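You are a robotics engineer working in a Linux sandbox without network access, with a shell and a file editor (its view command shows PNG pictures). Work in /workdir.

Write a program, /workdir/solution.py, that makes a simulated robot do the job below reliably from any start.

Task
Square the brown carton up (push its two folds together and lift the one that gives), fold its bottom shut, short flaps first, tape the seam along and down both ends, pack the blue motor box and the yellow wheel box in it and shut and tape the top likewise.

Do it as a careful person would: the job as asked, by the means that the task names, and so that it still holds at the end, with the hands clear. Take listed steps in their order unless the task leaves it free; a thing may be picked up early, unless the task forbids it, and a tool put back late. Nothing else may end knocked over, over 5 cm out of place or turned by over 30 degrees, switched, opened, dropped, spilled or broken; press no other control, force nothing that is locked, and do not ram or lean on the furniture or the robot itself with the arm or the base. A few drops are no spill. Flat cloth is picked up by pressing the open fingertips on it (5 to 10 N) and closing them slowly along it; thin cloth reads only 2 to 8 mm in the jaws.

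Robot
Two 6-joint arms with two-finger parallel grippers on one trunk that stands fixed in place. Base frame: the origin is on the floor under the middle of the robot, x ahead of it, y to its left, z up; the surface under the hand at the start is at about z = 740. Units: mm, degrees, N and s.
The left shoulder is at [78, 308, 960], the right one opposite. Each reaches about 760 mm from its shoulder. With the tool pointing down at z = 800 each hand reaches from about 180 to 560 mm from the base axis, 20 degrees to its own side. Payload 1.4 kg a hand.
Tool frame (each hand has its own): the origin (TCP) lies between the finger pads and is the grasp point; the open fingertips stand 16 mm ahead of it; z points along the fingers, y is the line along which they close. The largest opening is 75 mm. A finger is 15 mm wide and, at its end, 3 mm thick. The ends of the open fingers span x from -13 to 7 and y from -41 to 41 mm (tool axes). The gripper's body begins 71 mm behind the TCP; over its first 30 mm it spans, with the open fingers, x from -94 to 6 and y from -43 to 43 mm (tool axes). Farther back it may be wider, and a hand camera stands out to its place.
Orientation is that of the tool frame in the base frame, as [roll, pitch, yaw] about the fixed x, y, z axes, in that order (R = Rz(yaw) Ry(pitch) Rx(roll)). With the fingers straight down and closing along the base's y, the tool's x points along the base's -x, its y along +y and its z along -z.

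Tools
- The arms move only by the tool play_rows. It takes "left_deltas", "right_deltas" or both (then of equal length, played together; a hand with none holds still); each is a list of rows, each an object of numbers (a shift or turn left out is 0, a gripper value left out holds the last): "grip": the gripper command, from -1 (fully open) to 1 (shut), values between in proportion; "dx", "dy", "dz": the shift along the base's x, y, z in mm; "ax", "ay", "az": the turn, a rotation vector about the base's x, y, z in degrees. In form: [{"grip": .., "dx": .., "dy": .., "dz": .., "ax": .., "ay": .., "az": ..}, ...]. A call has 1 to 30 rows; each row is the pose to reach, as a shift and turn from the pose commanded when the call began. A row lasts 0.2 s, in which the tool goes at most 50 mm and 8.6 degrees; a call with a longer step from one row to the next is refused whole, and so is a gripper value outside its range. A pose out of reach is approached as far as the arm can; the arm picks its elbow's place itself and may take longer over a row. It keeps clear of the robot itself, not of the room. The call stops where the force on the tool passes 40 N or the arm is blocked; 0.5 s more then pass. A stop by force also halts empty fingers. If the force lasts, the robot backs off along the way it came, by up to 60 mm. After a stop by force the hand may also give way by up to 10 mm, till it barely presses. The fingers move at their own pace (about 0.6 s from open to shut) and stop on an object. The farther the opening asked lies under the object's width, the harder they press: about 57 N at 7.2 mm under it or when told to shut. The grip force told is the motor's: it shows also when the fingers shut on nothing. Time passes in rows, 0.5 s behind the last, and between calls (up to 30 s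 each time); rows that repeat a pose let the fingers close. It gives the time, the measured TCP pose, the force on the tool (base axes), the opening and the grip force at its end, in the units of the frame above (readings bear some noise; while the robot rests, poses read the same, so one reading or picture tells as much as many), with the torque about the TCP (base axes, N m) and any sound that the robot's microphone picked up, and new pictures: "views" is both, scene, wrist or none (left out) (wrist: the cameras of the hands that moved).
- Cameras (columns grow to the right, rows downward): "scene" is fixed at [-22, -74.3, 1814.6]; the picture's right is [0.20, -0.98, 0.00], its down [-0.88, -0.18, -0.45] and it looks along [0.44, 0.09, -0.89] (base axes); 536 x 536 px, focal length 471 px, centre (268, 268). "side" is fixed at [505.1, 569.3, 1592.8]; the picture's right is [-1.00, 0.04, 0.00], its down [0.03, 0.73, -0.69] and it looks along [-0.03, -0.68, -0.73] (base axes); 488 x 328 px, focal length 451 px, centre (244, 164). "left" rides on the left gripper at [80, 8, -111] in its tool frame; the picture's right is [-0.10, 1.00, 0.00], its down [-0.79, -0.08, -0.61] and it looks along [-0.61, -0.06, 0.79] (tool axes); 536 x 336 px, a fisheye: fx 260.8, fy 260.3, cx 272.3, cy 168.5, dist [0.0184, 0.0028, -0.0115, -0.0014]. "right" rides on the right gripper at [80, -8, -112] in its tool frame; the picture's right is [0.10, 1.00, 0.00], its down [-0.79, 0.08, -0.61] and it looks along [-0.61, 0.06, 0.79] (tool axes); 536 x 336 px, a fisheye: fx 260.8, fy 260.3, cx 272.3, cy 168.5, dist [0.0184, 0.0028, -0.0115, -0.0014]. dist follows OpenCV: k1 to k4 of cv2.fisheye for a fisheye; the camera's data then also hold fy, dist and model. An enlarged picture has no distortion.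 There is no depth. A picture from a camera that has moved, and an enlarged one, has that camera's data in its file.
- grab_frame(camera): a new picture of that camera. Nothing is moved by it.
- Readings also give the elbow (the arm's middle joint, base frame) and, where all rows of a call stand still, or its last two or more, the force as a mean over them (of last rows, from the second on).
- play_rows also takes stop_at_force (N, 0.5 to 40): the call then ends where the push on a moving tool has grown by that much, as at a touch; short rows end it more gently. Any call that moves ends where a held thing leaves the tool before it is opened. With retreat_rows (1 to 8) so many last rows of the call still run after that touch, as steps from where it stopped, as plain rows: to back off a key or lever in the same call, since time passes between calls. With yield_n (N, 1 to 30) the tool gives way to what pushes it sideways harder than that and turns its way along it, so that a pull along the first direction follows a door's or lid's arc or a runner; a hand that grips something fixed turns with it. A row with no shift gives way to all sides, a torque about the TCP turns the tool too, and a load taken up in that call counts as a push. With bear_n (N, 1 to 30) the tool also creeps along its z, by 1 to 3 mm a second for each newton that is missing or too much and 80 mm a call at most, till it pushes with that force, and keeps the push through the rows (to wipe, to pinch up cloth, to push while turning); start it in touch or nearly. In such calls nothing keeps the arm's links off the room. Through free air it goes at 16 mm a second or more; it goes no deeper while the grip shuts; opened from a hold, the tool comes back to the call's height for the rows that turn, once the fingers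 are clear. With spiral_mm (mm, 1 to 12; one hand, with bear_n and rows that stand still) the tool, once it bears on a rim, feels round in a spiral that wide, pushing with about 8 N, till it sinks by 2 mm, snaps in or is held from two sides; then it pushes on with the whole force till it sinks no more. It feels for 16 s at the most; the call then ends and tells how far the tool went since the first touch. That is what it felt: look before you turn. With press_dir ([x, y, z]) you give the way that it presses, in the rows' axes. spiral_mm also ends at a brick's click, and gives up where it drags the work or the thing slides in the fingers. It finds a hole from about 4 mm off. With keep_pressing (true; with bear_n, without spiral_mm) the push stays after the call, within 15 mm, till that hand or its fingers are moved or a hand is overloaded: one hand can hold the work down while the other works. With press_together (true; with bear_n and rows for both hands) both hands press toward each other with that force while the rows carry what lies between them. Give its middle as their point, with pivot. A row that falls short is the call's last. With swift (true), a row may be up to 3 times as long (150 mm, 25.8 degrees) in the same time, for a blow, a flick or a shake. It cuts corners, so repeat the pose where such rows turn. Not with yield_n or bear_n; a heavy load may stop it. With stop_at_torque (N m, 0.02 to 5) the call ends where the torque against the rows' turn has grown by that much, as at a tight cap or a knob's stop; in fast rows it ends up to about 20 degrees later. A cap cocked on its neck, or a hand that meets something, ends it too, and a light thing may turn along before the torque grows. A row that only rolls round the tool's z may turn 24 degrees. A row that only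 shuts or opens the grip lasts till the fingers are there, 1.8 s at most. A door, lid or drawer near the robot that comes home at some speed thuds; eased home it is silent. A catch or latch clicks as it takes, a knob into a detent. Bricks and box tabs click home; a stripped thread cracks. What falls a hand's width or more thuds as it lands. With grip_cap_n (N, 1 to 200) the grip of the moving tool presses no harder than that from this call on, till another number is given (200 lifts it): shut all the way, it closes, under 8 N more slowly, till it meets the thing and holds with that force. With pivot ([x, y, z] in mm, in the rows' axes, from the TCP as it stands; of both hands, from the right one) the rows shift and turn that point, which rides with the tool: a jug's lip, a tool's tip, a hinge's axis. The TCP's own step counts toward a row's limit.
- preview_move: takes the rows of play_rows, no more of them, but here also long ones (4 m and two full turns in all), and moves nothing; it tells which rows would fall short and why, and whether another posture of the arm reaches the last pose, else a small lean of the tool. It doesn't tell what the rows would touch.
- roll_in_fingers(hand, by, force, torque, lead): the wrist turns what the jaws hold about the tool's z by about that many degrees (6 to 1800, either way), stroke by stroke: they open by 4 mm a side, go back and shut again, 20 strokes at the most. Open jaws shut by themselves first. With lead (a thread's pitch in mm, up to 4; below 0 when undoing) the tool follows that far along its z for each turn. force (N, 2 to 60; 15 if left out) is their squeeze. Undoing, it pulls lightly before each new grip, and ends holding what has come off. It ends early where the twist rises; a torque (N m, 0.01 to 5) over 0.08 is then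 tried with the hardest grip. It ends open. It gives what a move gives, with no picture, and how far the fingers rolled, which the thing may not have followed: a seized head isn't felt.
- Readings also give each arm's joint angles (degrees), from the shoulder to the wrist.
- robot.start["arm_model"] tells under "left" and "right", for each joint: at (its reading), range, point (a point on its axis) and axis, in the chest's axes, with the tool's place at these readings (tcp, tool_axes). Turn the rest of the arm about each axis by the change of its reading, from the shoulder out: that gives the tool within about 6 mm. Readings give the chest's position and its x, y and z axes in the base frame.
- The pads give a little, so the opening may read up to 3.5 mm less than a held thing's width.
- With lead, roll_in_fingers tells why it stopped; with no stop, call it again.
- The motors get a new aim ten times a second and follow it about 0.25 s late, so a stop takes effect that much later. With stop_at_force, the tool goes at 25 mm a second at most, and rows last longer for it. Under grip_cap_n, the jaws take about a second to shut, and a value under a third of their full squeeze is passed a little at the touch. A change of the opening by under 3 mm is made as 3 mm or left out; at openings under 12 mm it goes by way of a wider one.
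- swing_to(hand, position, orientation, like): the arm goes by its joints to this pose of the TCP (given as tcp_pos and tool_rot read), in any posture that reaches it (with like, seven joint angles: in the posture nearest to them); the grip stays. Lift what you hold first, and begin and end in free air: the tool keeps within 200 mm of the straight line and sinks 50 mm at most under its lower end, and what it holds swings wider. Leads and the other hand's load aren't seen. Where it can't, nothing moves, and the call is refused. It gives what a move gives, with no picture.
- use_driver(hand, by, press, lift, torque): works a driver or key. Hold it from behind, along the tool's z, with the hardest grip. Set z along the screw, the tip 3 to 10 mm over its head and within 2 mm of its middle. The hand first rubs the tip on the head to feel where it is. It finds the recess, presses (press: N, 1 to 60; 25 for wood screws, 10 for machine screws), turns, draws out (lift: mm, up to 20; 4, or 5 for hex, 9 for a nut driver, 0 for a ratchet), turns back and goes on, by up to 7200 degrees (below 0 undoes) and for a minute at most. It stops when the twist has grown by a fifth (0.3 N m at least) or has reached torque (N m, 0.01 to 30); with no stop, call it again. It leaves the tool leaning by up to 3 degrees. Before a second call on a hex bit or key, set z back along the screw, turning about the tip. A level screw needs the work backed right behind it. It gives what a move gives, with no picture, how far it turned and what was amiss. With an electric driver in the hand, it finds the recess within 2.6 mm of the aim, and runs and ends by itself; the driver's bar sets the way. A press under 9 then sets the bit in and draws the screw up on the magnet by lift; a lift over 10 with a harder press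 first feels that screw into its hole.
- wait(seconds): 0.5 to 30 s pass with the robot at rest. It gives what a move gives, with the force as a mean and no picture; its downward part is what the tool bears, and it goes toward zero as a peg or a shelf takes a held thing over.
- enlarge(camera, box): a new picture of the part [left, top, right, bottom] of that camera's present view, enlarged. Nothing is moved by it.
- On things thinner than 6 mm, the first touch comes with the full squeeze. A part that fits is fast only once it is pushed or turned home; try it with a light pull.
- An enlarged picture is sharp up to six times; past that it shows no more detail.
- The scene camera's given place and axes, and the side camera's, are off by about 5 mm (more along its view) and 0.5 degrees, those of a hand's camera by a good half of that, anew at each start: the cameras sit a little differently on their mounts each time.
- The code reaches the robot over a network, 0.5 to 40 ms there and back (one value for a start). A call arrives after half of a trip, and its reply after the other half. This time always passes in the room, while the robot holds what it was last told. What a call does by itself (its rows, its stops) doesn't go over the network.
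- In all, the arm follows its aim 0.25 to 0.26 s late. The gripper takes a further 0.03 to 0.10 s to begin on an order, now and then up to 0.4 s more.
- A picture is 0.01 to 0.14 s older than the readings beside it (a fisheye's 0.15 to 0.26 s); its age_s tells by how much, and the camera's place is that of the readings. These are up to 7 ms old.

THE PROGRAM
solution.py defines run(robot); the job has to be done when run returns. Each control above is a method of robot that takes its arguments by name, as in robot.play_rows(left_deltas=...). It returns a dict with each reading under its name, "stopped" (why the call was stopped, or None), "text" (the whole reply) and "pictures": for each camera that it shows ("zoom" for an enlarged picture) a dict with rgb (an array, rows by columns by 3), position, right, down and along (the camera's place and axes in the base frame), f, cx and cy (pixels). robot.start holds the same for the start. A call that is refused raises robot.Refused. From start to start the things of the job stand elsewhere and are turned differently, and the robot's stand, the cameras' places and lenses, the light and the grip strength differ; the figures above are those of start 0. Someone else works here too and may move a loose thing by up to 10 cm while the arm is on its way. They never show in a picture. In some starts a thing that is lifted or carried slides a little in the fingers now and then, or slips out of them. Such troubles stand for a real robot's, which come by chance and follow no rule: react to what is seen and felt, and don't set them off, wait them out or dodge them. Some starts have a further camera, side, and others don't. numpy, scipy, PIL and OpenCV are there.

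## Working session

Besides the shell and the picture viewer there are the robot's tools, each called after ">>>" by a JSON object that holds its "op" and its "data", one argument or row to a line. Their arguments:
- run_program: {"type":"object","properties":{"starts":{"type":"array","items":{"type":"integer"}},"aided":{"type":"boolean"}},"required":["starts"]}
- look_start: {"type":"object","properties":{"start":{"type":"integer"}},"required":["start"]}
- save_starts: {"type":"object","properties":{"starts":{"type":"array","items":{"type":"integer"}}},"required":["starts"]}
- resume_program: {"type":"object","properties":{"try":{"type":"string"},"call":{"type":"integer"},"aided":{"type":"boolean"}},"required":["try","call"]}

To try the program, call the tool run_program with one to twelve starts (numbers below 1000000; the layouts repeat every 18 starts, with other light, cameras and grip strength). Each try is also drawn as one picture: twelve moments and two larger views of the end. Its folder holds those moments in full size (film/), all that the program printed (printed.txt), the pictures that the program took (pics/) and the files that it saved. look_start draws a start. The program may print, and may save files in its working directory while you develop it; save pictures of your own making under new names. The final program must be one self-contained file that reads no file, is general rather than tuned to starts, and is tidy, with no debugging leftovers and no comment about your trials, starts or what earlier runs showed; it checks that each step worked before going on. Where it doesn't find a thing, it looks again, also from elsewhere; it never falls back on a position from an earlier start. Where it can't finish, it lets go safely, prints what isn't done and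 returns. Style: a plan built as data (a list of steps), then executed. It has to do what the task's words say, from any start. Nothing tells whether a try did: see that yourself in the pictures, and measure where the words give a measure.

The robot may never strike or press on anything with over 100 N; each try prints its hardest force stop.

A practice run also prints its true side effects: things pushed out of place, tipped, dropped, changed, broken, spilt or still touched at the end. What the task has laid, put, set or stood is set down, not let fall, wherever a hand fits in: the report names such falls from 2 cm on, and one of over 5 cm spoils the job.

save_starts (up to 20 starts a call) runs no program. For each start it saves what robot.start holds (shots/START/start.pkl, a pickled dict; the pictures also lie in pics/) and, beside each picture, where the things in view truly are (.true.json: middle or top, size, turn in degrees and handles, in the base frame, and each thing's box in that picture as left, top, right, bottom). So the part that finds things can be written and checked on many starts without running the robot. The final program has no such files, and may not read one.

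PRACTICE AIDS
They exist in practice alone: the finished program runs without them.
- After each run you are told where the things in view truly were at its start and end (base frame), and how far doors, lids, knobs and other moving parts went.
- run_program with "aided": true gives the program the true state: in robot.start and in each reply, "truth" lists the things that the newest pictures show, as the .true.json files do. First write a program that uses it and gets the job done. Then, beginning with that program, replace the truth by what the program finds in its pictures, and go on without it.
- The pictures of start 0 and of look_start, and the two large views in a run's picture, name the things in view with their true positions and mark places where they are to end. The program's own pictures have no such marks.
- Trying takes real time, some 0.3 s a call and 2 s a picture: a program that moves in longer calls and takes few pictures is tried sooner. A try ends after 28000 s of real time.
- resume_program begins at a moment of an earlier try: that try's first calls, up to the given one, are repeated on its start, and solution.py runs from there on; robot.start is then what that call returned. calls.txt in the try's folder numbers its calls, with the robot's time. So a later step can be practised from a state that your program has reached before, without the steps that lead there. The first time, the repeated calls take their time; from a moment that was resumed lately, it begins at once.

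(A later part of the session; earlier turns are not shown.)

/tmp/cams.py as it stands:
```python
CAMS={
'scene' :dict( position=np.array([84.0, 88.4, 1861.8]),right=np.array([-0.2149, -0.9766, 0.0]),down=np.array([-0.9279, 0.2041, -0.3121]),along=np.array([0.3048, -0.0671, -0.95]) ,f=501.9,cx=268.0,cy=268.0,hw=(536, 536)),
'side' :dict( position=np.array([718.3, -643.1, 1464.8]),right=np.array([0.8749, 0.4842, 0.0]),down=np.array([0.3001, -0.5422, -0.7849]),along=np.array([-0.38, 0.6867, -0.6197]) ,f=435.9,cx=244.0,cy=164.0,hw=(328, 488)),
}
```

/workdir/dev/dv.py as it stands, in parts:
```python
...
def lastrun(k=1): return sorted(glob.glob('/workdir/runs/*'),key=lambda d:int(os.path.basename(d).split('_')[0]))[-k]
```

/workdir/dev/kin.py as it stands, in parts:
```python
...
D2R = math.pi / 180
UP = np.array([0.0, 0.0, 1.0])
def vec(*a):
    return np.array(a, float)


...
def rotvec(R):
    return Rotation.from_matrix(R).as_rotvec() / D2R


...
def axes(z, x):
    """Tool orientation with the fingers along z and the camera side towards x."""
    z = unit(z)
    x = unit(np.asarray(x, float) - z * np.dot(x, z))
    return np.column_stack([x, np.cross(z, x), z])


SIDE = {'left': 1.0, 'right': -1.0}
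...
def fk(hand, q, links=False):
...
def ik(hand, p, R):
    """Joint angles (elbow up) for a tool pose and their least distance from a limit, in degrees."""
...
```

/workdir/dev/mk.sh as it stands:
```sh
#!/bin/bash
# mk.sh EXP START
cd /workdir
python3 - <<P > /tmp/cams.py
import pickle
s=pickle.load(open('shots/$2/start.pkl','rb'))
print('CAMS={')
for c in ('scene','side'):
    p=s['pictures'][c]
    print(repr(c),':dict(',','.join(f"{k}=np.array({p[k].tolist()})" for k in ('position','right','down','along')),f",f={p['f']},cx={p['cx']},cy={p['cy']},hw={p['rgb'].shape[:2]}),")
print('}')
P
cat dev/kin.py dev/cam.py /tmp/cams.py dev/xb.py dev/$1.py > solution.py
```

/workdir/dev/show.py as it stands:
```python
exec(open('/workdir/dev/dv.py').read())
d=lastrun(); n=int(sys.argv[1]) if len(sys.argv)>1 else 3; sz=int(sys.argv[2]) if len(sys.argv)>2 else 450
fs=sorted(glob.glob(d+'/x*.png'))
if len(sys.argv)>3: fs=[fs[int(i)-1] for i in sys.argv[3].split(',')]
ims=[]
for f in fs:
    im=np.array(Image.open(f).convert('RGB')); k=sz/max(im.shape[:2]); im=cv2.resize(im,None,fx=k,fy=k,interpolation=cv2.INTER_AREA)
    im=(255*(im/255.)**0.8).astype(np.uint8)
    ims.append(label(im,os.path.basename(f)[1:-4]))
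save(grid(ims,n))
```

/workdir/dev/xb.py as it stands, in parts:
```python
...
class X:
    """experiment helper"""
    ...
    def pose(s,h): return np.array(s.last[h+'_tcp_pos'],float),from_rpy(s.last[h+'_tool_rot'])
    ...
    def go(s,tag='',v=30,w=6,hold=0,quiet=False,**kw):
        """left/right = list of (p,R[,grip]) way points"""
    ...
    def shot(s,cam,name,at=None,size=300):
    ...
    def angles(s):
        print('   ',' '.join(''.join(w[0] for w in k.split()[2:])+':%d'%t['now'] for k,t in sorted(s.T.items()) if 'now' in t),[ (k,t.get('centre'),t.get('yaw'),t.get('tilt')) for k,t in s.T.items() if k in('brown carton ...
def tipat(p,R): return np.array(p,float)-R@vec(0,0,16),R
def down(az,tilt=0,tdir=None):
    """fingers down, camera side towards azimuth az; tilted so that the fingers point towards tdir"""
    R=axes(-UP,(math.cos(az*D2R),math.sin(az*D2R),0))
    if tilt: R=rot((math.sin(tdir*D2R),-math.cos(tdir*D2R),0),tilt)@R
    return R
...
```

View /workdir/v/a.png

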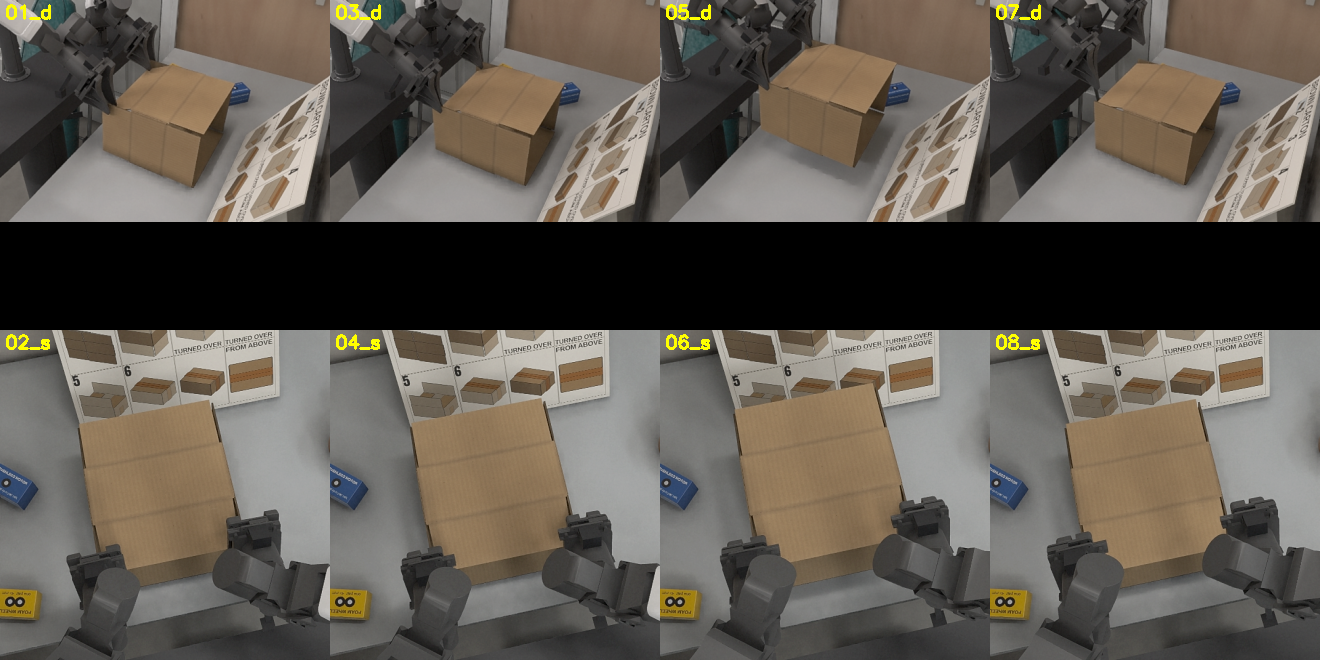

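```bash
cd /workdir
cat > dev/e8.py <<'E'
def run(robot):
    x=X(robot)
    def look(): x.shot('scene','s',at=(430,50,800),size=600); print([(k,t['centre'],t.get('yaw')) for k,t in x.T.items() if k in('brown carton','brown carton back wall')])
    h='right'
    for nm,R,g,p in (('closed',down(180),1,(430,-40)),('open',down(180),-1,(430,-40)),('tilt',down(180,40,0),1,(430,-40)),('table',down(180),1,(400,-250))):
        p=vec(*p,0)
        x.go('a',right=(*tipat(p+(0,0,800),R),g),quiet=True)
        x.go(nm,right=tipat(p+(0,0,733),R),v=8)
        x.go('+y',right=tipat(p+(0,40,733),R),v=8); look()
        x.go('-y',right=tipat(p+(0,0,733),R),v=8)
        x.go('a',right=tipat(p+(0,0,800),R),quiet=True); look()
E
dev/mk.sh e8 9
```

```text
(no output)
```

>>> {"op": "run_program", "data": {
  "starts": [9],
  "aided": true
}}

```text
start 9: the program ran to its end; ended at 35 s after 28 calls; force stops 0; side effects: none; picture: runs/017_start9/film.png
truly, at the start (base frame, mm): blue motor box middle [545.0, 365.0, 764.0], turned -132.0 degrees; brown carton inside top [385.0, 85.0, 828.0], turned -90.0 degrees; yellow wheel box middle [311.0, 380.0, 760.0], turned 75.0 degrees; red tape gun middle [454.0, -346.0, 769.0], turned 10.0 degrees; brown carton right bottom flap middle [340.0, -120.0, 745.0], turned to -0.0 degrees (shut 90.0, open 0.0); brown carton right wall middle [430.0, -120.0, 745.0], turned to 2.0 degrees (shut 90.0, open 0.0); brown carton back bottom flap middle [336.0, -85.0, 752.0], turned to 0.0 degrees (shut 90.0, open 0.0); brown carton back wall middle [430.0, -85.0, 752.0], turned to 178.0 degrees (shut 90.0, open 0.0); brown carton right top flap middle [520.0, -120.0, 745.0], turned to -0.0 degrees (shut 90.0, open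 0.0); brown carton back top flap middle [524.0, -85.0, 752.0], turned to 0.0 degrees (shut 90.0, open 0.0)
truly, at the end (base frame, mm): brown carton middle [441.0, 100.0, 742.0], turned -89.0 degrees; blue motor box middle [545.0, 365.0, 764.0], turned -132.0 degrees; brown carton inside top [397.0, 99.0, 828.0], turned -89.0 degrees; yellow wheel box middle [311.0, 380.0, 760.0], turned 75.0 degrees; red tape gun middle [454.0, -346.0, 769.0], turned 10.0 degrees; brown carton right bottom flap middle [354.0, -107.0, 745.0], turned to 0.1 degrees (shut 90.0, open 0.0); brown carton right wall middle [444.0, -106.0, 745.0], turned to 2.0 degrees (shut 90.0, open 0.0); brown carton back bottom flap middle [350.0, -72.0, 752.0], turned to 0.0 degrees (shut 90.0, open 0.0); brown carton back wall middle [444.0, -70.0, 752.0], turned to 178.0 degrees (shut 90.0, open 0.0); brown carton right top flap middle [534.0, -104.0, 745.0], turned to 0.1 degrees (shut 90.0, open 0.0); brown carton back top flap middle [537.0, -69.0, 752.0], turned to 0.0 degrees (shut 90.0, open 0.0); brown carton front bottom flap middle [348.0, 98.0, 742.0], turned to 0.1 degrees (shut 90.0, open 0.0); brown carton front top flap middle [535.0, 101.0, 742.0], turned to 0.0 degrees (shut 90.0, open 0.0); brown carton left bottom flap middle [351.0, 134.0, 749.0], turned to 0.0 degrees (shut 90.0, open 0.0); brown carton left wall middle [441.0, 135.0, 749.0], turned to 2.0 degrees (shut 90.0, open 0.0); leaflet middle [729.0, 0.0, 873.0], turned -90.0 degrees
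truly, parts that move: brown carton right bottom flap turns from 90 (shut) to 0 (open) degrees: -0 at the start, -0 to 0.1 on the way, 0.1 at the end; brown carton right wall turns from 90 (shut) to 0 (open) degrees: 2 at the start, 2 to 2 on the way, 2 at the end; brown carton back bottom flap turns from 90 (shut) to 0 (open) degrees: 0 at the start, 0 to 0 on the way, 0 at the end; brown carton back wall turns from 90 (shut) to 0 (open) degrees: 178 at the start, 178 to 178 on the way, 178 at the end; brown carton right top flap turns from 90 (shut) to 0 (open) degrees: -0 at the start, -0 to 0.1 on the way, 0.1 at the end; brown carton back top flap turns from 90 (shut) to 0 (open) degrees: 0 at the start, 0 to 0 on the way, 0 at the end; brown carton front bottom flap turns from 90 (shut) to 0 (open) degrees: 0 at the start, 0 to 0.1 on the way, 0.1 at the end; brown carton front top flap turns from 90 (shut) to 0 (open) degrees: 0 at the start, 0 to 0.1 on the way, 0 at the end
closed |r p[429.1 -39.9 766.7] e[-0.9  0.1 17.7] r[0.6 0.9 0.1] F[ 1.6 -1.4 24.4] w0.0
+y |r p[427.6 -32.5 767.5] e[ -2.4 -32.5  18.5] r[-7.4  0.8  2. ] F[  2.2 -10.1  24.6] w0.0
[('brown carton', [430.0, 85.0, 742.0], -90.0), ('brown carton back wall', [430.0, -85.0, 751.0], None)]
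-y |r p[428.8 -39.4 766.6] e[-1.2  0.6 17.6] r[0.6 1.  0.7] F[ 2.2  0.4 23.3] w0.0
[('brown carton', [430.0, 85.0, 742.0], -90.0), ('brown carton back wall', [430.0, -85.0, 752.0], None)]
open |r p[428.6 -39.4 766.7] e[-1.4  0.6 17.7] r[0.6 0.8 0.4] F[ 0.8 -1.8 26.5] w75.0
+y |r p[424.5 -24.2 770.1] e[ -5.5 -24.2  21.1] r[-4.8  1.8  1.4] F[  3.  -12.7  29.4] w73.8
[('brown carton back wall', [428.0, -76.0, 751.0], None)]
-y |r p[426.8 -34.6 765.8] e[-3.2  5.4 16.8] r[1.6 0.9 0.6] F[ 2.3  3.7 23.5] w74.7
[('brown carton', [426.0, 93.0, 742.0], -90.0), ('brown carton back wall', [427.0, -77.0, 752.0], None)]
tilt |r p[443.5 -29.7 765.6] e[23.8 10.3 20.3] r[ 2.4 -6.7 -1.4] F[-1.4 -1.4 13.6] w0.0
+y |r p[444.5  14.7 766.3] e[24.8 14.7 21. ] r[ 4.  -6.7 -1.5] F[-1.1 -2.9 12.7] w0.0
[('brown carton back wall', [444.0, -70.0, 752.0], None)]
-y |r p[444.2 -26.7 766. ] e[24.5 13.3 20.7] r[ 3.5 -6.8 -1.8] F[1.8 2.3 9. ] w0.0
[('brown carton', [441.0, 100.0, 742.0], -89.0), ('brown carton back wall', [444.0, -70.0, 752.0], None)]
table |r p[ 400.2 -251.   754.5] e[ 0.2 -1.   5.5] r[-0.4  0.  -0.3] F[-2.8 -0.7 11.4] w0.0
+y |r p[ 399.6 -236.7  755.1] e[ -0.4 -26.7   6.1] r[-7.1  0.3  2.3] F[-0.7 -8.9 10.3] w0.0
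[('brown carton', [441.0, 100.0, 742.0], -89.0), ('brown carton back wall', [444.0, -70.0, 752.0], None)]
-y |r p[ 400.  -245.5  754.5] e[0.  4.5 5.5] r[ 1.1  0.3 -0.5] F[ 3.3  2.6 11.7] w0.0
[('brown carton', [441.0, 100.0, 742.0], -89.0), ('brown carton back wall', [444.0, -70.0, 752.0], None)]
```

```bash
cd /workdir
cat > dev/e8.py <<'E'
def run(robot):
    x=X(robot)
    p=vec(400,-60,0)
    for g in (1,-1):
      for ax,t in [('x',t) for t in (5,10,15,20,30,-10,-20,-30)]+[('y',t) for t in (10,20,30,45)]:
        if g<0 and t not in (10,20,-20): continue
        R=down(180,t,0 if ax=='x' else 90)
        m=vec(0,1,0) if ax=='x' else vec(1,0,0)
        o=vec(0,0,37.5*math.sin(t*D2R) if g<0 and ax=='y' else 0)
        x.go('a',right=(*tipat(p+o+(0,0,775),R),g),quiet=True)
        x.go('',right=tipat(p+o+(0,0,738),R),v=8,quiet=True); a=x.pose('right')[0]-x.cmd['right'][0]
        x.go('',right=tipat(p+o+(0,0,738)+m*25,R),v=8,quiet=True); b=x.pose('right')[0]-x.cmd['right'][0]; F=np.array(x.last['right_contact_force'])
        x.go('',right=tipat(p+o+(0,0,738)-m*25,R),v=8,quiet=True); c=x.pose('right')[0]-x.cmd['right'][0]; G=np.array(x.last['right_contact_force'])
        print(g,ax,t,a,'lag %.1f'%((c-b)@m/2),'Ft %.1f Fn %.1f'%((G-F)@m/2,(F[2]+G[2])/2))
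        x.go('a',right=tipat(p+o+(0,0,775),R),quiet=True)
E
dev/mk.sh e8 9
```

```text
(no output)
```

>>> {"op": "run_program", "data": {
  "starts": [9],
  "aided": true
}}

```text
start 9: the program ran to its end; ended at 115 s after 85 calls; force stops 4, the hardest at 46 N; side effects: none; picture: runs/018_start9/film.png
truly, at the start (base frame, mm): blue motor box middle [545.0, 365.0, 764.0], turned -132.0 degrees; brown carton inside top [385.0, 85.0, 828.0], turned -90.0 degrees; yellow wheel box middle [311.0, 380.0, 760.0], turned 75.0 degrees; red tape gun middle [454.0, -346.0, 769.0], turned 10.0 degrees; brown carton right bottom flap middle [340.0, -120.0, 745.0], turned to -0.0 degrees (shut 90.0, open 0.0); brown carton right wall middle [430.0, -120.0, 745.0], turned to 2.0 degrees (shut 90.0, open 0.0); brown carton back bottom flap middle [336.0, -85.0, 752.0], turned to 0.0 degrees (shut 90.0, open 0.0); brown carton back wall middle [430.0, -85.0, 752.0], turned to 178.0 degrees (shut 90.0, open 0.0); brown carton right top flap middle [520.0, -120.0, 745.0], turned to -0.0 degrees (shut 90.0, open 0.0); brown carton back top flap middle [524.0, -85.0, 752.0], turned to 0.0 degrees (shut 90.0, open 0.0)
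truly, at the end (base frame, mm): blue motor box middle [545.0, 365.0, 764.0], turned -132.0 degrees; brown carton inside top [376.0, 117.0, 828.0], turned -93.0 degrees; yellow wheel box middle [311.0, 380.0, 760.0], turned 75.0 degrees; brown carton back wall middle [411.0, -55.0, 752.0], turned to 178.0 degrees (shut 90.0, open 0.0); brown carton right wall middle [409.0, -90.0, 745.0], turned to 2.0 degrees (shut 90.0, open 0.0); brown carton back bottom flap middle [317.0, -49.0, 752.0], turned to 0.0 degrees (shut 90.0, open 0.0); brown carton right bottom flap middle [319.0, -85.0, 745.0], turned to 0.1 degrees (shut 90.0, open 0.0); brown carton right top flap middle [498.0, -95.0, 745.0], turned to 0.2 degrees (shut 90.0, open 0.0); brown carton back top flap middle [504.0, -61.0, 752.0], turned to 0.0 degrees (shut 90.0, open 0.0); brown carton front bottom flap middle [327.0, 120.0, 742.0], turned to 0.1 degrees (shut 90.0, open 0.0); brown carton front top flap middle [515.0, 109.0, 742.0], turned to 0.1 degrees (shut 90.0, open 0.0); brown carton left wall middle [423.0, 150.0, 749.0], turned to 2.0 degrees (shut 90.0, open 0.0); brown carton left bottom flap middle [333.0, 155.0, 749.0], turned to 0.0 degrees (shut 90.0, open 0.0); brown carton left top flap middle [513.0, 144.0, 749.0], turned to 0.0 degrees (shut 90.0, open 0.0); red tape gun middle [454.0, -346.0, 769.0], turned 10.0 degrees; leaflet middle [729.0, 0.0, 873.0], turned -90.0 degrees
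truly, parts that move: brown carton right bottom flap turns from 90 (shut) to 0 (open) degrees: -0 at the start, -0 to 0.1 on the way, 0.1 at the end; brown carton right wall turns from 90 (shut) to 0 (open) degrees: 2 at the start, 2 to 2 on the way, 2 at the end; brown carton back bottom flap turns from 90 (shut) to 0 (open) degrees: 0 at the start, 0 to 0 on the way, 0 at the end; brown carton back wall turns from 90 (shut) to 0 (open) degrees: 178 at the start, 178 to 178 on the way, 178 at the end; brown carton right top flap turns from 90 (shut) to 0 (open) degrees: -0 at the start, -0 to 0.2 on the way, 0.2 at the end; brown carton back top flap turns from 90 (shut) to 0 (open) degrees: 0 at the start, 0 to 0 on the way, 0 at the end; brown carton front bottom flap turns from 90 (shut) to 0 (open) degrees: 0 at the start, 0 to 0.1 on the way, 0.1 at the end; brown carton left wall turns from 90 (shut) to 0 (open) degrees: 2 at the start, 2 to 2 on the way, 2 at the end
w 1: joint 4 at its end (1 is at the shoulder); short by 6.0 mm and 2.0 degrees) stops so far: 1, the hardest at 40 N
  IK!  right (np.float64(-13.66888487534095), 5) [ 24.6  92.3  13.8 101.7  78.   21.6]
 |r p[407.9 -49.5 772.2] e[-0.1 35.5 20.3] r[ 2.7 -9.1 -1.6] F[6.9 3.4 5.5] w0.0 right hand out of reach, approached as far as the arm can: row 1 (row 1: joint 4 at its end (1 is at the shoulder); short by 3.0 mm and 1.0 degrees) stops so far: 1, the hardest at 40 N
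1 x -30 [0. 0. 0.] lag 0.0 Ft 1.2 Fn 5.8
  IK! a right (np.float64(-17.16909006843359), 1) [ 27.1  88.3  13.8 105.2  76.8  23.9]
a |r p[406.4 -50.3 771.8] e[ -1.6   9.7 -17.1] r[ 3.2 -8.6 -1.6] F[-1.4 -0.1  4.7] w0.0 right hand out of reach, approached as far as the arm can: row 1 (row 1: joint 4 at its end (1 is at the shoulder); short by 8.0 mm and 4.0 degrees) stops so far: 1, the hardest at 40 N
1 y 10 [-3.2 -4.4 11.4] lag 20.2 Ft 5.3 Fn 25.4
1 y 20 [-2.3 -4.6 11.2] lag 19.7 Ft 6.2 Fn 23.4
1 y 30 [-3.1 -2.3 11.4] lag 19.8 Ft 6.8 Fn 18.4
1 y 45 [-2.8  0.9 11. ] lag 11.2 Ft 5.2 Fn 8.4
-1 x 10 [-4.9 -3.9  9. ] lag 19.2 Ft 9.3 Fn 29.8
 |r p[392.6 -63.6 769.5] e[ -1.9 -28.6  16.5] r[-2.   1.   0.4] F[-1.4 -2.4 13.3] w74.7 STOP row 2 (right hand): passed its limit at 41 N (the readings are from af stops so far: 2, the hardest at 41 N
 |r p[394.  -67.4 767.7] e[-0.5 17.6 14.7] r[2.9 0.2 0.3] F[-4.2 -0.3 15.6] w74.7 STOP row 4 (right hand): passed its limit at 42 N (the readings are from af stops so far: 3, the hardest at 42 N
-1 x 20 [-3.9 -5.   9.9] lag 0.0 Ft 1.1 Fn 14.4
  IK! a right (np.float64(-0.8873055090196544), 6) [28.4 76.  32.9 88.9 80.6 26.9]
  IK!  right (np.float64(-6.096545658127482), 3) [30.8 89.5 13.8 94.1 79.9 29.3]
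 |r p[394.1 -52.6 768. ] e[-11.4 -17.6  15. ] r[0.8 3.9 2.2] F[ -1.8 -13.3  24.7] w74.1 right hand out of reach, approached as far as the arm can: row 4 (row 4: joint 4 at its end (1 is at the shoulder); short by 7.0 mm and 0.0 degrees) stops so far: 3, the hardest at 42 N
  IK!  right (np.float64(-1.2917327888784484), 0) [28.7 80.7 30.5 89.3 79.1 24.8]
-1 x -20 [-7.  -3.7 13.9] lag 11.7 Ft 11.2 Fn 27.2
  IK! a right (np.float64(-0.8873055090230366), 1) [28.4 76.  32.9 88.9 80.6 26.9]
 |r p[405.2 -57.  772. ] e[ 5.2  5.8 11.7] r[-0.8 -2.1 -2.8] F[3.  1.3 7. ] w74.7 STOP row 5 (right hand): passed its limit at 46 N (the readings are from af stops so far: 4, the hardest at 46 N
-1 y 10 [0. 0. 0.] lag 18.7 Ft 5.0 Fn 22.0
-1 y 20 [-4.8 -1.9  9.3] lag 19.0 Ft 6.7 Fn 24.5
```

```bash
cd /workdir; grep lag runs/018_start9/printed.txt | cut -c1-100
```

```text
1 x 5 [-1.3  0.8 12.6] lag 20.3 Ft 6.3 Fn 21.6
1 x 10 [-1.3 -1.4 12.1] lag 20.2 Ft 5.1 Fn 25.9
1 x 15 [-0.4 -1.6 13. ] lag 20.5 Ft 5.0 Fn 26.6
1 x 20 [-1.9 -1.9 11.9] lag 20.5 Ft 4.2 Fn 29.9
1 x 30 [0. 0. 0.] lag 21.2 Ft 4.6 Fn 34.1
1 x -10 [-3.6 -1.2 13.7] lag 19.6 Ft 6.9 Fn 20.6
1 x -20 [-4.4 -0.5 15.9] lag 12.1 Ft 2.9 Fn 22.1
1 x -30 [0. 0. 0.] lag 0.0 Ft 1.2 Fn 5.8
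1 y 10 [-3.2 -4.4 11.4] lag 20.2 Ft 5.3 Fn 25.4
1 y 20 [-2.3 -4.6 11.2] lag 19.7 Ft 6.2 Fn 23.4
1 y 30 [-3.1 -2.3 11.4] lag 19.8 Ft 6.8 Fn 18.4
1 y 45 [-2.8  0.9 11. ] lag 11.2 Ft 5.2 Fn 8.4
-1 x 10 [-4.9 -3.9  9. ] lag 19.2 Ft 9.3 Fn 29.8
-1 x 20 [-3.9 -5.   9.9] lag 0.0 Ft 1.1 Fn 14.4
-1 x -20 [-7.  -3.7 13.9] lag 11.7 Ft 11.2 Fn 27.2
-1 y 10 [0. 0. 0.] lag 18.7 Ft 5.0 Fn 22.0
-1 y 20 [-4.8 -1.9  9.3] lag 19.0 Ft 6.7 Fn 24.5
```

```bash
cd /workdir
cat > dev/e8.py <<'E'
import pickle
def run(robot):
    x=X(robot); L=[]
    for h,p,Rs in (('right',vec(400,-250,0),(down(180),down(180,20,0),down(140,20,90))),('left',vec(450,260,0),(down(180),down(120,20,0)))):
      for R in Rs:
        x.go('a',**{h:(*tipat(p+(0,0,790),R),1)},quiet=True)
        for d in ((0,0,-3),(0,0,-9),(15,0,-9),(0,20,-9),(-15,0,-9),(0,-20,-9),(0,0,-5),(0,0,20)):
            x.go('',**{h:tipat(p+(0,0,740)+d,R)},v=8,quiet=True,hold=2)
            L.append((h,x.cmd[h],x.last[h+'_joint angles'],x.last[h+'_contact_force'],x.last[h+'_torque']))
      x.go('a',**{h:tipat(p+(0,0,900),R)},quiet=True)
    pickle.dump(L,open('k.pkl','wb'))
E
dev/mk.sh e8 9
```

```text
(no output)
```

>>> {"op": "run_program", "data": {
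  "starts": [9],
  "aided": true
}}

```text
start 9: the program ran to its end; ended at 79 s after 47 calls; force stops 6, the hardest at 58 N; side effects: none; picture: runs/019_start9/film.png
truly, at the start (base frame, mm): blue motor box middle [545.0, 365.0, 764.0], turned -132.0 degrees; brown carton inside top [385.0, 85.0, 828.0], turned -90.0 degrees; yellow wheel box middle [311.0, 380.0, 760.0], turned 75.0 degrees; red tape gun middle [454.0, -346.0, 769.0], turned 10.0 degrees; brown carton right bottom flap middle [340.0, -120.0, 745.0], turned to -0.0 degrees (shut 90.0, open 0.0); brown carton right wall middle [430.0, -120.0, 745.0], turned to 2.0 degrees (shut 90.0, open 0.0); brown carton back bottom flap middle [336.0, -85.0, 752.0], turned to 0.0 degrees (shut 90.0, open 0.0); brown carton back wall middle [430.0, -85.0, 752.0], turned to 178.0 degrees (shut 90.0, open 0.0); brown carton right top flap middle [520.0, -120.0, 745.0], turned to -0.0 degrees (shut 90.0, open 0.0); brown carton back top flap middle [524.0, -85.0, 752.0], turned to 0.0 degrees (shut 90.0, open 0.0)
truly, at the end (base frame, mm): blue motor box middle [545.0, 365.0, 764.0], turned -132.0 degrees; brown carton inside top [385.0, 85.0, 828.0], turned -90.0 degrees; yellow wheel box middle [311.0, 380.0, 760.0], turned 75.0 degrees; red tape gun middle [457.0, -351.0, 769.0], turned 10.0 degrees; brown carton right wall middle [430.0, -120.0, 745.0], turned to 2.0 degrees (shut 90.0, open 0.0); brown carton left wall middle [430.0, 120.0, 749.0], turned to 2.0 degrees (shut 90.0, open 0.0); brown carton right bottom flap middle [340.0, -120.0, 745.0], turned to -0.0 degrees (shut 90.0, open 0.0); brown carton left top flap middle [520.0, 120.0, 749.0], turned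 to 0.0 degrees (shut 90.0, open 0.0); brown carton back wall middle [430.0, -85.0, 752.0], turned to 178.0 degrees (shut 90.0, open 0.0); brown carton back bottom flap middle [336.0, -85.0, 752.0], turned to 0.0 degrees (shut 90.0, open 0.0); brown carton left bottom flap middle [340.0, 120.0, 749.0], turned to 0.0 degrees (shut 90.0, open 0.0); brown carton right top flap middle [520.0, -120.0, 745.0], turned to -0.0 degrees (shut 90.0, open 0.0); brown carton front top flap middle [524.0, 85.0, 742.0], turned to 0.0 degrees (shut 90.0, open 0.0); brown carton back top flap middle [524.0, -85.0, 752.0], turned to 0.0 degrees (shut 90.0, open 0.0); brown carton front bottom flap middle [336.0, 85.0, 742.0], turned to 0.0 degrees (shut 90.0, open 0.0); leaflet middle [729.0, 0.0, 873.0], turned -90.0 degrees
truly, parts that move: brown carton right bottom flap turns from 90 (shut) to 0 (open) degrees: -0 at the start, -0 to -0 on the way, -0 at the end; brown carton right wall turns from 90 (shut) to 0 (open) degrees: 2 at the start, 2 to 2 on the way, 2 at the end; brown carton back bottom flap turns from 90 (shut) to 0 (open) degrees: 0 at the start, 0 to 0 on the way, 0 at the end; brown carton back wall turns from 90 (shut) to 0 (open) degrees: 178 at the start, 178 to 178 on the way, 178 at the end; brown carton right top flap turns from 90 (shut) to 0 (open) degrees: -0 at the start, -0 to -0 on the way, -0 at the end; brown carton back top flap turns from 90 (shut) to 0 (open) degrees: 0 at the start, 0 to 0 on the way, 0 at the end; brown carton front bottom flap turns from 90 (shut) to 0 (open) degrees: 0 at the start, 0 to 0 on the way, 0 at the end; brown carton front top flap turns from 90 (shut) to 0 (open) degrees: 0 at the start, 0 to 0 on the way, 0 at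 the end
 |r p[ 398.8 -248.3  774.5] e[-1.2  7.2 28.5] r[ 2.9  1.2 -0. ] F[-2.5  0.  17.2] w0.0 STOP row 2 (right hand): passed its limit at 44 N (the readings are from af stops so far: 1, the hardest at 44 N
 |r p[ 396.1 -248.3  776.3] e[-18.9   7.2  30.3] r[ 2.9  3.5 -0.2] F[ 1.9  0.2 15.3] w0.0 STOP row 5 (right hand): passed its limit at 46 N (the readings are from af stops so far: 2, the hardest at 46 N
 |r p[ 391.7 -246.5  771.6] e[ -8.3 -11.   25.6] r[-0.8  3.8 -0.1] F[-3.3  0.3 14.8] w0.0 STOP row 5 (right hand): passed its limit at 51 N (the readings are from af stops so far: 3, the hardest at 51 N
 |r p[ 390.7 -245.2  774.1] e[ 5.7 10.3 28.1] r[2.8 1.2 0.1] F[-3.4 -0.4 18.4] w0.0 STOP row 4 (right hand): passed its limit at 58 N (the readings are from af stops so far: 4, the hardest at 58 N
 |r p[ 394.6 -251.3  776.9] e[-5.4 24.2 30.9] r[5.2 0.9 0.2] F[ 0.6  0.2 17.3] w0.0 STOP row 6 (right hand): passed its limit at 48 N (the readings are from af stops so far: 5, the hardest at 58 N
 |r p[ 394.2 -250.9  774.2] e[-5.8  4.6 24.2] r[2.9 1.4 0.5] F[-0.4 -0.4 16.5] w0.0 STOP row 5 (right hand): passed its limit at 48 N (the readings are from af stops so far: 6, the hardest at 58 N
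```

```bash
cd /workdir; cat > /tmp/t.py <<'E'
exec(open('/workdir/dev/dv.py').read())
L=pickle.load(open(lastrun()+'/k.pkl','rb'))
def jac(h,q):
    p,R=fk(h,q); J=np.zeros((6,6))
    for i in range(6):
        d=q.copy(); d[i]+=0.01; p2,R2=fk(h,d); J[:3,i]=(p2-p)/(0.01*D2R)/1000; J[3:,i]=rotvec(R2@R.T)/0.01
    return J
A=[];B=[]
for h,c,q,F,M in L:
    q=np.delete(np.array(q),2); qc=ik(h,*c)[0]
    tau=jac(h,q).T@np.r_[F,M]; A.append((q-qc)*D2R); B.append(tau)
A=np.array(A);B=np.array(B)
for j in range(6):
    k=np.polyfit(A[:,j],B[:,j],1); print(j,'k',k,'resid',np.std(B[:,j]-np.polyval(k,A[:,j])),'range',np.ptp(B[:,j]))
E
python3 /tmp/t.py
```

```text
0 k [244.8   0.4] resid 0.5543008077083594 range 5.932100513872618
1 k [231.3  -2.2] resid 1.8271449704241436 range 11.388726594855765
2 k [131.3  -1.5] resid 1.3063798894877203 range 5.655033224696834
3 k [17.   0.1] resid 0.43289949738470085 range 2.7445031375769613
4 k [14.6 -0. ] resid 0.14819698945267085 range 2.3524207247171427
5 k [9.9 0. ] resid 0.06013463673362656 range 0.7047327367823462
```

```bash
cd /workdir
cat >> dev/kin.py <<'E'


STIFFNESS = vec(245, 240, 135, 17, 15, 10)


def loaded(hand, p, R, force, at=None):
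    """The pose to command so that the soft arm rests at (p, R) while it pushes with force at the point at."""
    q = ik(hand, p, R)[0]
    p0, R0 = fk(hand, q)
    local = R.T @ ((p + R[:, 2] * 16 if at is None else at) - p)
    J = np.zeros((3, 6))
    for i in range(6):
        p1, R1 = fk(hand, q + np.eye(6)[i] * 0.01)
        J[:, i] = (p1 + R1 @ local - p0 - R0 @ local) / (10 * D2R)
    p1, R1 = fk(hand, q + J.T @ np.asarray(force, float) / STIFFNESS / D2R)
    return p + p1 - p0, R1 @ R0.T @ R
E
cat > dev/e9.py <<'E'
def run(robot):
    x=X(robot)
    def look(at=(430,70,850),size=600):
        x.shot('side','d',at=at,size=size); T=dict(x.T); x.shot('scene','s',at=at,size=size); x.T={**T,**x.T}; x.angles()
    a=vec(0,1,0); n=vec(1,0,0)
    def pin(h,P,phi,gap,F=0,cone=35):
        s=-SIDE[h]
        d=n*math.sin(phi*D2R)-UP*math.cos(phi*D2R); z=s*a*math.cos(cone*D2R)+d*math.sin(cone*D2R)
        xx=np.cross(a,d); xx*=-np.sign(xx@n); R=axes(z,xx)
        return (*loaded(h,*tipat(P-s*a*(125.5+gap),R),s*a*F),1)
    def both(*ws): return {h:[pin(h,*w) for w in ws] for h in SIDE}
    P=vec(389,74,819)
    x.go('a',right=[((400,-130,960),down(180,20,90),1),pin('right',P+(0,0,80),30,40)],left=[((400,330,930),down(180),1),pin('left',P+(0,0,80),30,40)],quiet=True)
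    x.go('b',**both((P,30,25)))
    x.go('c',**both((P,30,0),(P,30,0,5)),v=6); look()
    x.go('d',**both((P+(0,0,30),30,0,5)),v=10); look()
    x.go('d',**both((P+(0,0,80),15,0,5)),v=10); look()
    x.go('d',**both((P+(0,0,135),0,0,5)),v=10); look()
    x.go('d',**both((P+(30,0,110),0,0,5),(P+(70,0,98),0,0,5)),v=10); look()
    x.go('g',**both((P+(70,0,98),0,0,0),(P+(70,0,98),0,30,0)),v=8); look()
E
dev/mk.sh e9 9
```

```text
(no output)
```

>>> {"op": "resume_program", "data": {
  "try": "012_start9",
  "call": 25,
  "aided": true
}}

```text
start 9: the program ran to its end; ended at 52 s after 20 calls; force stops 0; side effects: none; picture: runs/020_start9/film.png
truly, at the start (base frame, mm): blue motor box middle [545.0, 365.0, 764.0], turned -132.0 degrees; brown carton inside top [385.0, 85.0, 828.0], turned -90.0 degrees; yellow wheel box middle [311.0, 380.0, 760.0], turned 75.0 degrees; red tape gun middle [454.0, -346.0, 769.0], turned 10.0 degrees; brown carton right bottom flap middle [340.0, -120.0, 745.0], turned to -0.0 degrees (shut 90.0, open 0.0); brown carton right wall middle [430.0, -120.0, 745.0], turned to 2.0 degrees (shut 90.0, open 0.0); brown carton back bottom flap middle [336.0, -85.0, 752.0], turned to 0.0 degrees (shut 90.0, open 0.0); brown carton back wall middle [430.0, -85.0, 752.0], turned to 178.0 degrees (shut 90.0, open 0.0); brown carton right top flap middle [520.0, -120.0, 745.0], turned to -0.0 degrees (shut 90.0, open 0.0); brown carton back top flap middle [524.0, -85.0, 752.0], turned to 0.0 degrees (shut 90.0, open 0.0)
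truly, at the end (base frame, mm): brown carton middle [429.0, 70.0, 742.0], turned -91.0 degrees; blue motor box middle [545.0, 365.0, 764.0], turned -132.0 degrees; brown carton inside top [384.0, 70.0, 828.0], turned -91.0 degrees; yellow wheel box middle [311.0, 380.0, 760.0], turned 75.0 degrees; brown carton left wall middle [431.0, 192.0, 829.0], turned to 90.7 degrees (shut 90.0, open 0.0); brown carton right wall middle [427.0, -51.0, 829.0], turned to 90.7 degrees (shut 90.0, open 0.0); brown carton right top flap middle [517.0, -53.0, 829.0], turned to -0.0 degrees (shut 90.0, open 0.0); brown carton left top flap middle [520.0, 190.0, 829.0], turned to 1.1 degrees (shut 90.0, open 0.0); brown carton left bottom flap middle [341.0, 194.0, 829.0], turned to 0.0 degrees (shut 90.0, open 0.0); brown carton right bottom flap middle [337.0, -50.0, 829.0], turned to -0.0 degrees (shut 90.0, open 0.0); brown carton back wall middle [429.0, 72.0, 915.0], turned to 89.3 degrees (shut 90.0, open 0.0); brown carton back top flap middle [522.0, 70.0, 915.0], turned to 0.0 degrees (shut 90.0, open 0.0); brown carton back bottom flap middle [335.0, 73.0, 915.0], turned to 0.0 degrees (shut 90.0, open 0.0); brown carton front top flap middle [522.0, 68.0, 742.0], turned to 0.1 degrees (shut 90.0, open 0.0); brown carton front bottom flap middle [335.0, 71.0, 742.0], turned to 0.1 degrees (shut 90.0, open 0.0); red tape gun middle [454.0, -346.0, 769.0], turned 10.0 degrees
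truly, parts that move: brown carton right bottom flap turns from 90 (shut) to 0 (open) degrees: -0 at the start, -0 to -0 on the way, -0 at the end; brown carton right wall turns from 90 (shut) to 0 (open) degrees: 2 at the start, 2 to 93.2 on the way, 90.7 at the end; brown carton back bottom flap turns from 90 (shut) to 0 (open) degrees: 0 at the start, 0 to 0 on the way, 0 at the end; brown carton back wall turns from 90 (shut) to 0 (open) degrees: 178 at the start, 86.8 to 178 on the way, 89.3 at the end; brown carton right top flap turns from 90 (shut) to 0 (open) degrees: -0 at the start, -0 to -0 on the way, -0 at the end; brown carton back top flap turns from 90 (shut) to 0 (open) degrees: 0 at the start, 0 to 0 on the way, 0 at the end; brown carton left wall turns from 90 (shut) to 0 (open) degrees: 93.2 at the start, 90.6 to 93.2 on the way, 90.7 at the end; brown carton left bottom flap turns from 90 (shut) to 0 (open) degrees: -0 at the start, -0 to -0 on the way, 0 at the end
b |l p[386.1 237.2 826.9] e[ 1.7 -0.4 -0. ] r[ 0.  -0.3  0.1] F[ 2.4  2.5 -1.3] w0.0 |r p[383.1 -88.6 828.6] e[-1.3  1.   1.7] r[ 0.  -0.3  0.4] F[0.  0.  1.4] w0.0 stops so far: 2, the hardest at 47 N
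c |l p[382.4 209.4 829. ] e[ 2.   3.2 -2.6] r[ 1.3 -0.5  0.2] F[-1.5  2.  -1.6] w0.0 |r p[382.2 -61.2 829.4] e[-0.6 -2.3 -3.2] r[-0.8  0.1 -0.5] F[ 1.2 -2.8 -1.9] w0.0 stops so far: 2, the hardest at 47 N
    bbf:0 btf:0 bw:88 fbf:0 ftf:0 lbf:0 ltf:1 lw:91 rbf:0 rtf:0 rw:91 [('brown carton', [429.0, 70.0, 742.0], -91.0, 0)]
d |l p[382.3 209.4 857.7] e[ 1.8  3.2 -3.9] r[ 1.3 -0.5  0.5] F[ 0.1  2.7 -2. ] w0.0 |r p[383.2 -61.8 859.8] e[ 0.5 -2.8 -2.8] r[-0.8  0.1 -0.5] F[-0.9 -0.9 -3. ] w0.0 stops so far: 2, the hardest at 47 N
    bbf:0 btf:0 bw:88 fbf:0 ftf:0 lbf:0 ltf:1 lw:91 rbf:0 rtf:0 rw:91 [('brown carton', [429.0, 70.0, 742.0], -91.0, 0)]
d |l p[386.3 208.3 909.8] e[ 2.   2.1 -3.4] r[ 1.2 -0.9 -0.1] F[-1.9  1.8 -0.9] w0.0 |r p[385.6 -63.1 909.2] e[ 0.3 -3.8 -4.1] r[-0.6 -0.2 -0.2] F[-4.6 -1.9 -1.4] w0.0 stops so far: 2, the hardest at 47 N
    bbf:0 btf:0 bw:89 fbf:0 ftf:0 lbf:0 ltf:1 lw:90 rbf:0 rtf:0 rw:90 [('brown carton', [429.0, 70.0, 742.0], -91.0, 0)]
d |l p[387.8 204.4 969.2] e[-0.6 -1.9  0.5] r[-0.1 -0.3  0. ] F[-4.8 -1.7 -1. ] w0.0 |r p[386.4 -59.6 967.2] e[-1.7 -0.  -0.9] r[ 0.2 -0.4 -0. ] F[-2.6  0.4 -1.1] w0.0 stops so far: 2, the hardest at 47 N
    bbf:0 btf:0 bw:89 fbf:0 ftf:0 lbf:0 ltf:1 lw:90 rbf:0 rtf:0 rw:90 [('brown carton', [429.0, 70.0, 742.0], -91.0, 0)]
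d |l p[458.  205.5 931.8] e[-0.3  0.1  0.2] r[ 0.1 -0.4  0.1] F[-6.7 -1.5  0. ] w0.0 |r p[455.3 -58.1 930.7] e[-2.3  0.4 -0.5] r[ 0.  -0.3 -0.1] F[-7.2 -0.1 -0.2] w0.0 stops so far: 2, the hardest at 47 N
    bbf:0 btf:0 bw:89 fbf:0 ftf:0 lbf:0 ltf:1 lw:90 rbf:0 rtf:0 rw:90 [('brown carton', [429.0, 70.0, 742.0], -91.0, 0)]
g |l p[459.3 242.  926.5] e[ 0.3 -0.6  0.3] r[-0.2  0.1  0.1] F[-4.9 -2.5 -0.8] w0.0 |r p[457.4 -94.1 925.2] e[-1.6  0.5 -1. ] r[-0.  -0.2 -0.2] F[-6.9  1.4 -0.3] w0.0 stops so far: 2, the hardest at 47 N
    bbf:0 btf:0 bw:89 fbf:0 ftf:0 lbf:0 ltf:1 lw:90 rbf:0 rtf:0 rw:90 [('brown carton', [429.0, 70.0, 742.0], -91.0, 0)]
```

```bash
cd /workdir; cat $(ls -d runs/* | tail -1)/printed.txt | cut -c1-200 | head -6; python3 dev/show.py 4 330 1,5,7,11,2,6,8,12
```

```text
b |l p[386.1 237.2 826.9] e[ 1.7 -0.4 -0. ] r[ 0.  -0.3  0.1] F[ 2.4  2.5 -1.3] w0.0 |r p[383.1 -88.6 828.6] e[-1.3  1.   1.7] r[ 0.  -0.3  0.4] F[0.  0.  1.4] w0.0 stops so far: 2, the hardest at 47 
c |l p[382.4 209.4 829. ] e[ 2.   3.2 -2.6] r[ 1.3 -0.5  0.2] F[-1.5  2.  -1.6] w0.0 |r p[382.2 -61.2 829.4] e[-0.6 -2.3 -3.2] r[-0.8  0.1 -0.5] F[ 1.2 -2.8 -1.9] w0.0 stops so far: 2, the hardest at 
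    bbf:0 btf:0 bw:88 fbf:0 ftf:0 lbf:0 ltf:1 lw:91 rbf:0 rtf:0 rw:91 [('brown carton', [429.0, 70.0, 742.0], -91.0, 0)]
d |l p[382.3 209.4 857.7] e[ 1.8  3.2 -3.9] r[ 1.3 -0.5  0.5] F[ 0.1  2.7 -2. ] w0.0 |r p[383.2 -61.8 859.8] e[ 0.5 -2.8 -2.8] r[-0.8  0.1 -0.5] F[-0.9 -0.9 -3. ] w0.0 stops so far: 2, the hardest at 
    bbf:0 btf:0 bw:88 fbf:0 ftf:0 lbf:0 ltf:1 lw:91 rbf:0 rtf:0 rw:91 [('brown carton', [429.0, 70.0, 742.0], -91.0, 0)]
d |l p[386.3 208.3 909.8] e[ 2.   2.1 -3.4] r[ 1.2 -0.9 -0.1] F[-1.9  1.8 -0.9] w0.0 |r p[385.6 -63.1 909.2] e[ 0.3 -3.8 -4.1] r[-0.6 -0.2 -0.2] F[-4.6 -1.9 -1.4] w0.0 stops so far: 2, the hardest at 
```

View /workdir/v/a.png

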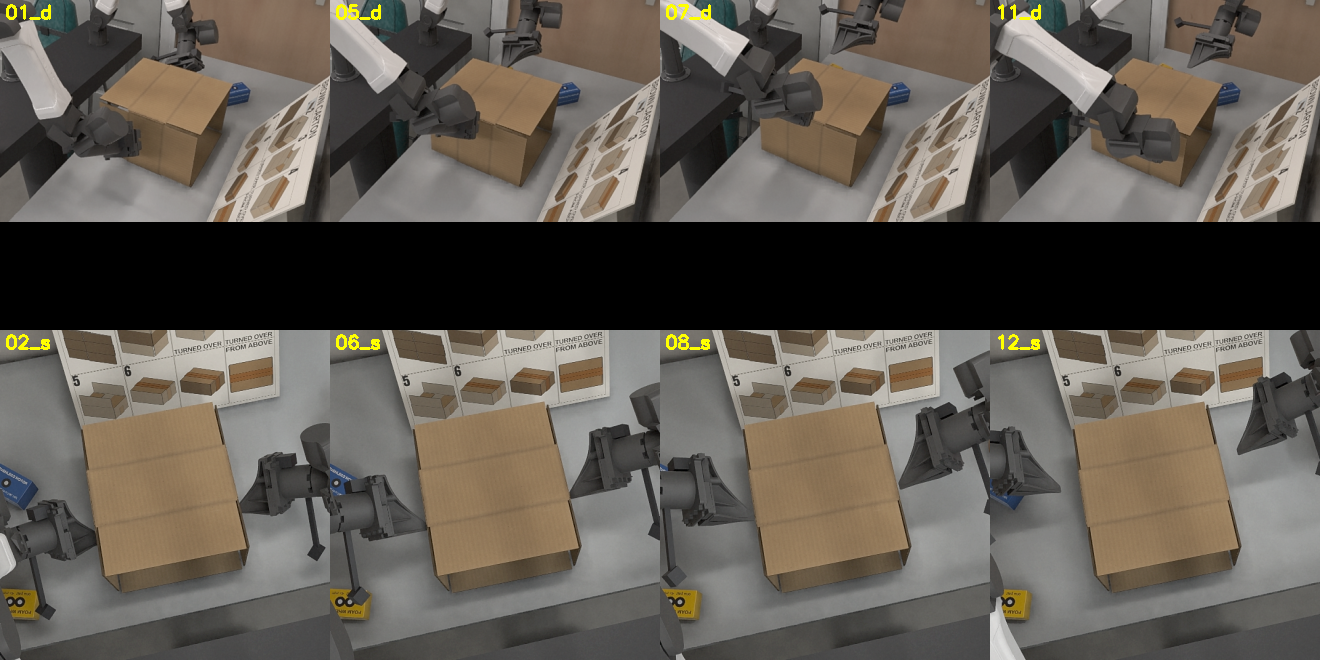

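```bash
cd /workdir; cat > dev/e8.py <<'E'
def run(robot):
    x=X(robot)
    x.go('a',left=[(*tipat((430,150,800),down(180)),1),tipat((430,150,736),down(180))],v=10)
    p=vec(400,-70,751); h='right'
    for ax,t in [('x',t) for t in (0,15,25,35,45)]+[('y',t) for t in (15,25,35,45)]:
      R=down(180,t,0 if ax=='x' else 90)
      m=vec(0,1,0) if ax=='x' else vec(1,0,0)
      o=''
      for Fn in (3,9):
        T=lambda d: loaded(h,*tipat(p+d,R),(0,0,-Fn))
        x.go('a',right=(*tipat(p+(0,0,25),R),1),quiet=True)
        x.go('',right=[tipat(p,R),T(0*m)],v=8,quiet=True)
        x.go('',right=T(m*35),v=12,quiet=True); b=x.pose('right')[0]-x.cmd['right'][0]; F=np.array(x.last['right_contact_force'])
        x.go('',right=T(-m*35),v=12,quiet=True); c=x.pose('right')[0]-x.cmd['right'][0]; G=np.array(x.last['right_contact_force'])
        o+=' | lag %.1f'%((c-b)@m/2)+' Ft %.1f Fn %.1f'%((G-F)@m/2,(F[2]+G[2])/2)
        x.go('a',right=tipat(p+(0,0,25),R),quiet=True)
      print(ax,t,o)
E
dev/mk.sh e8 9
```

```text
(no output)
```

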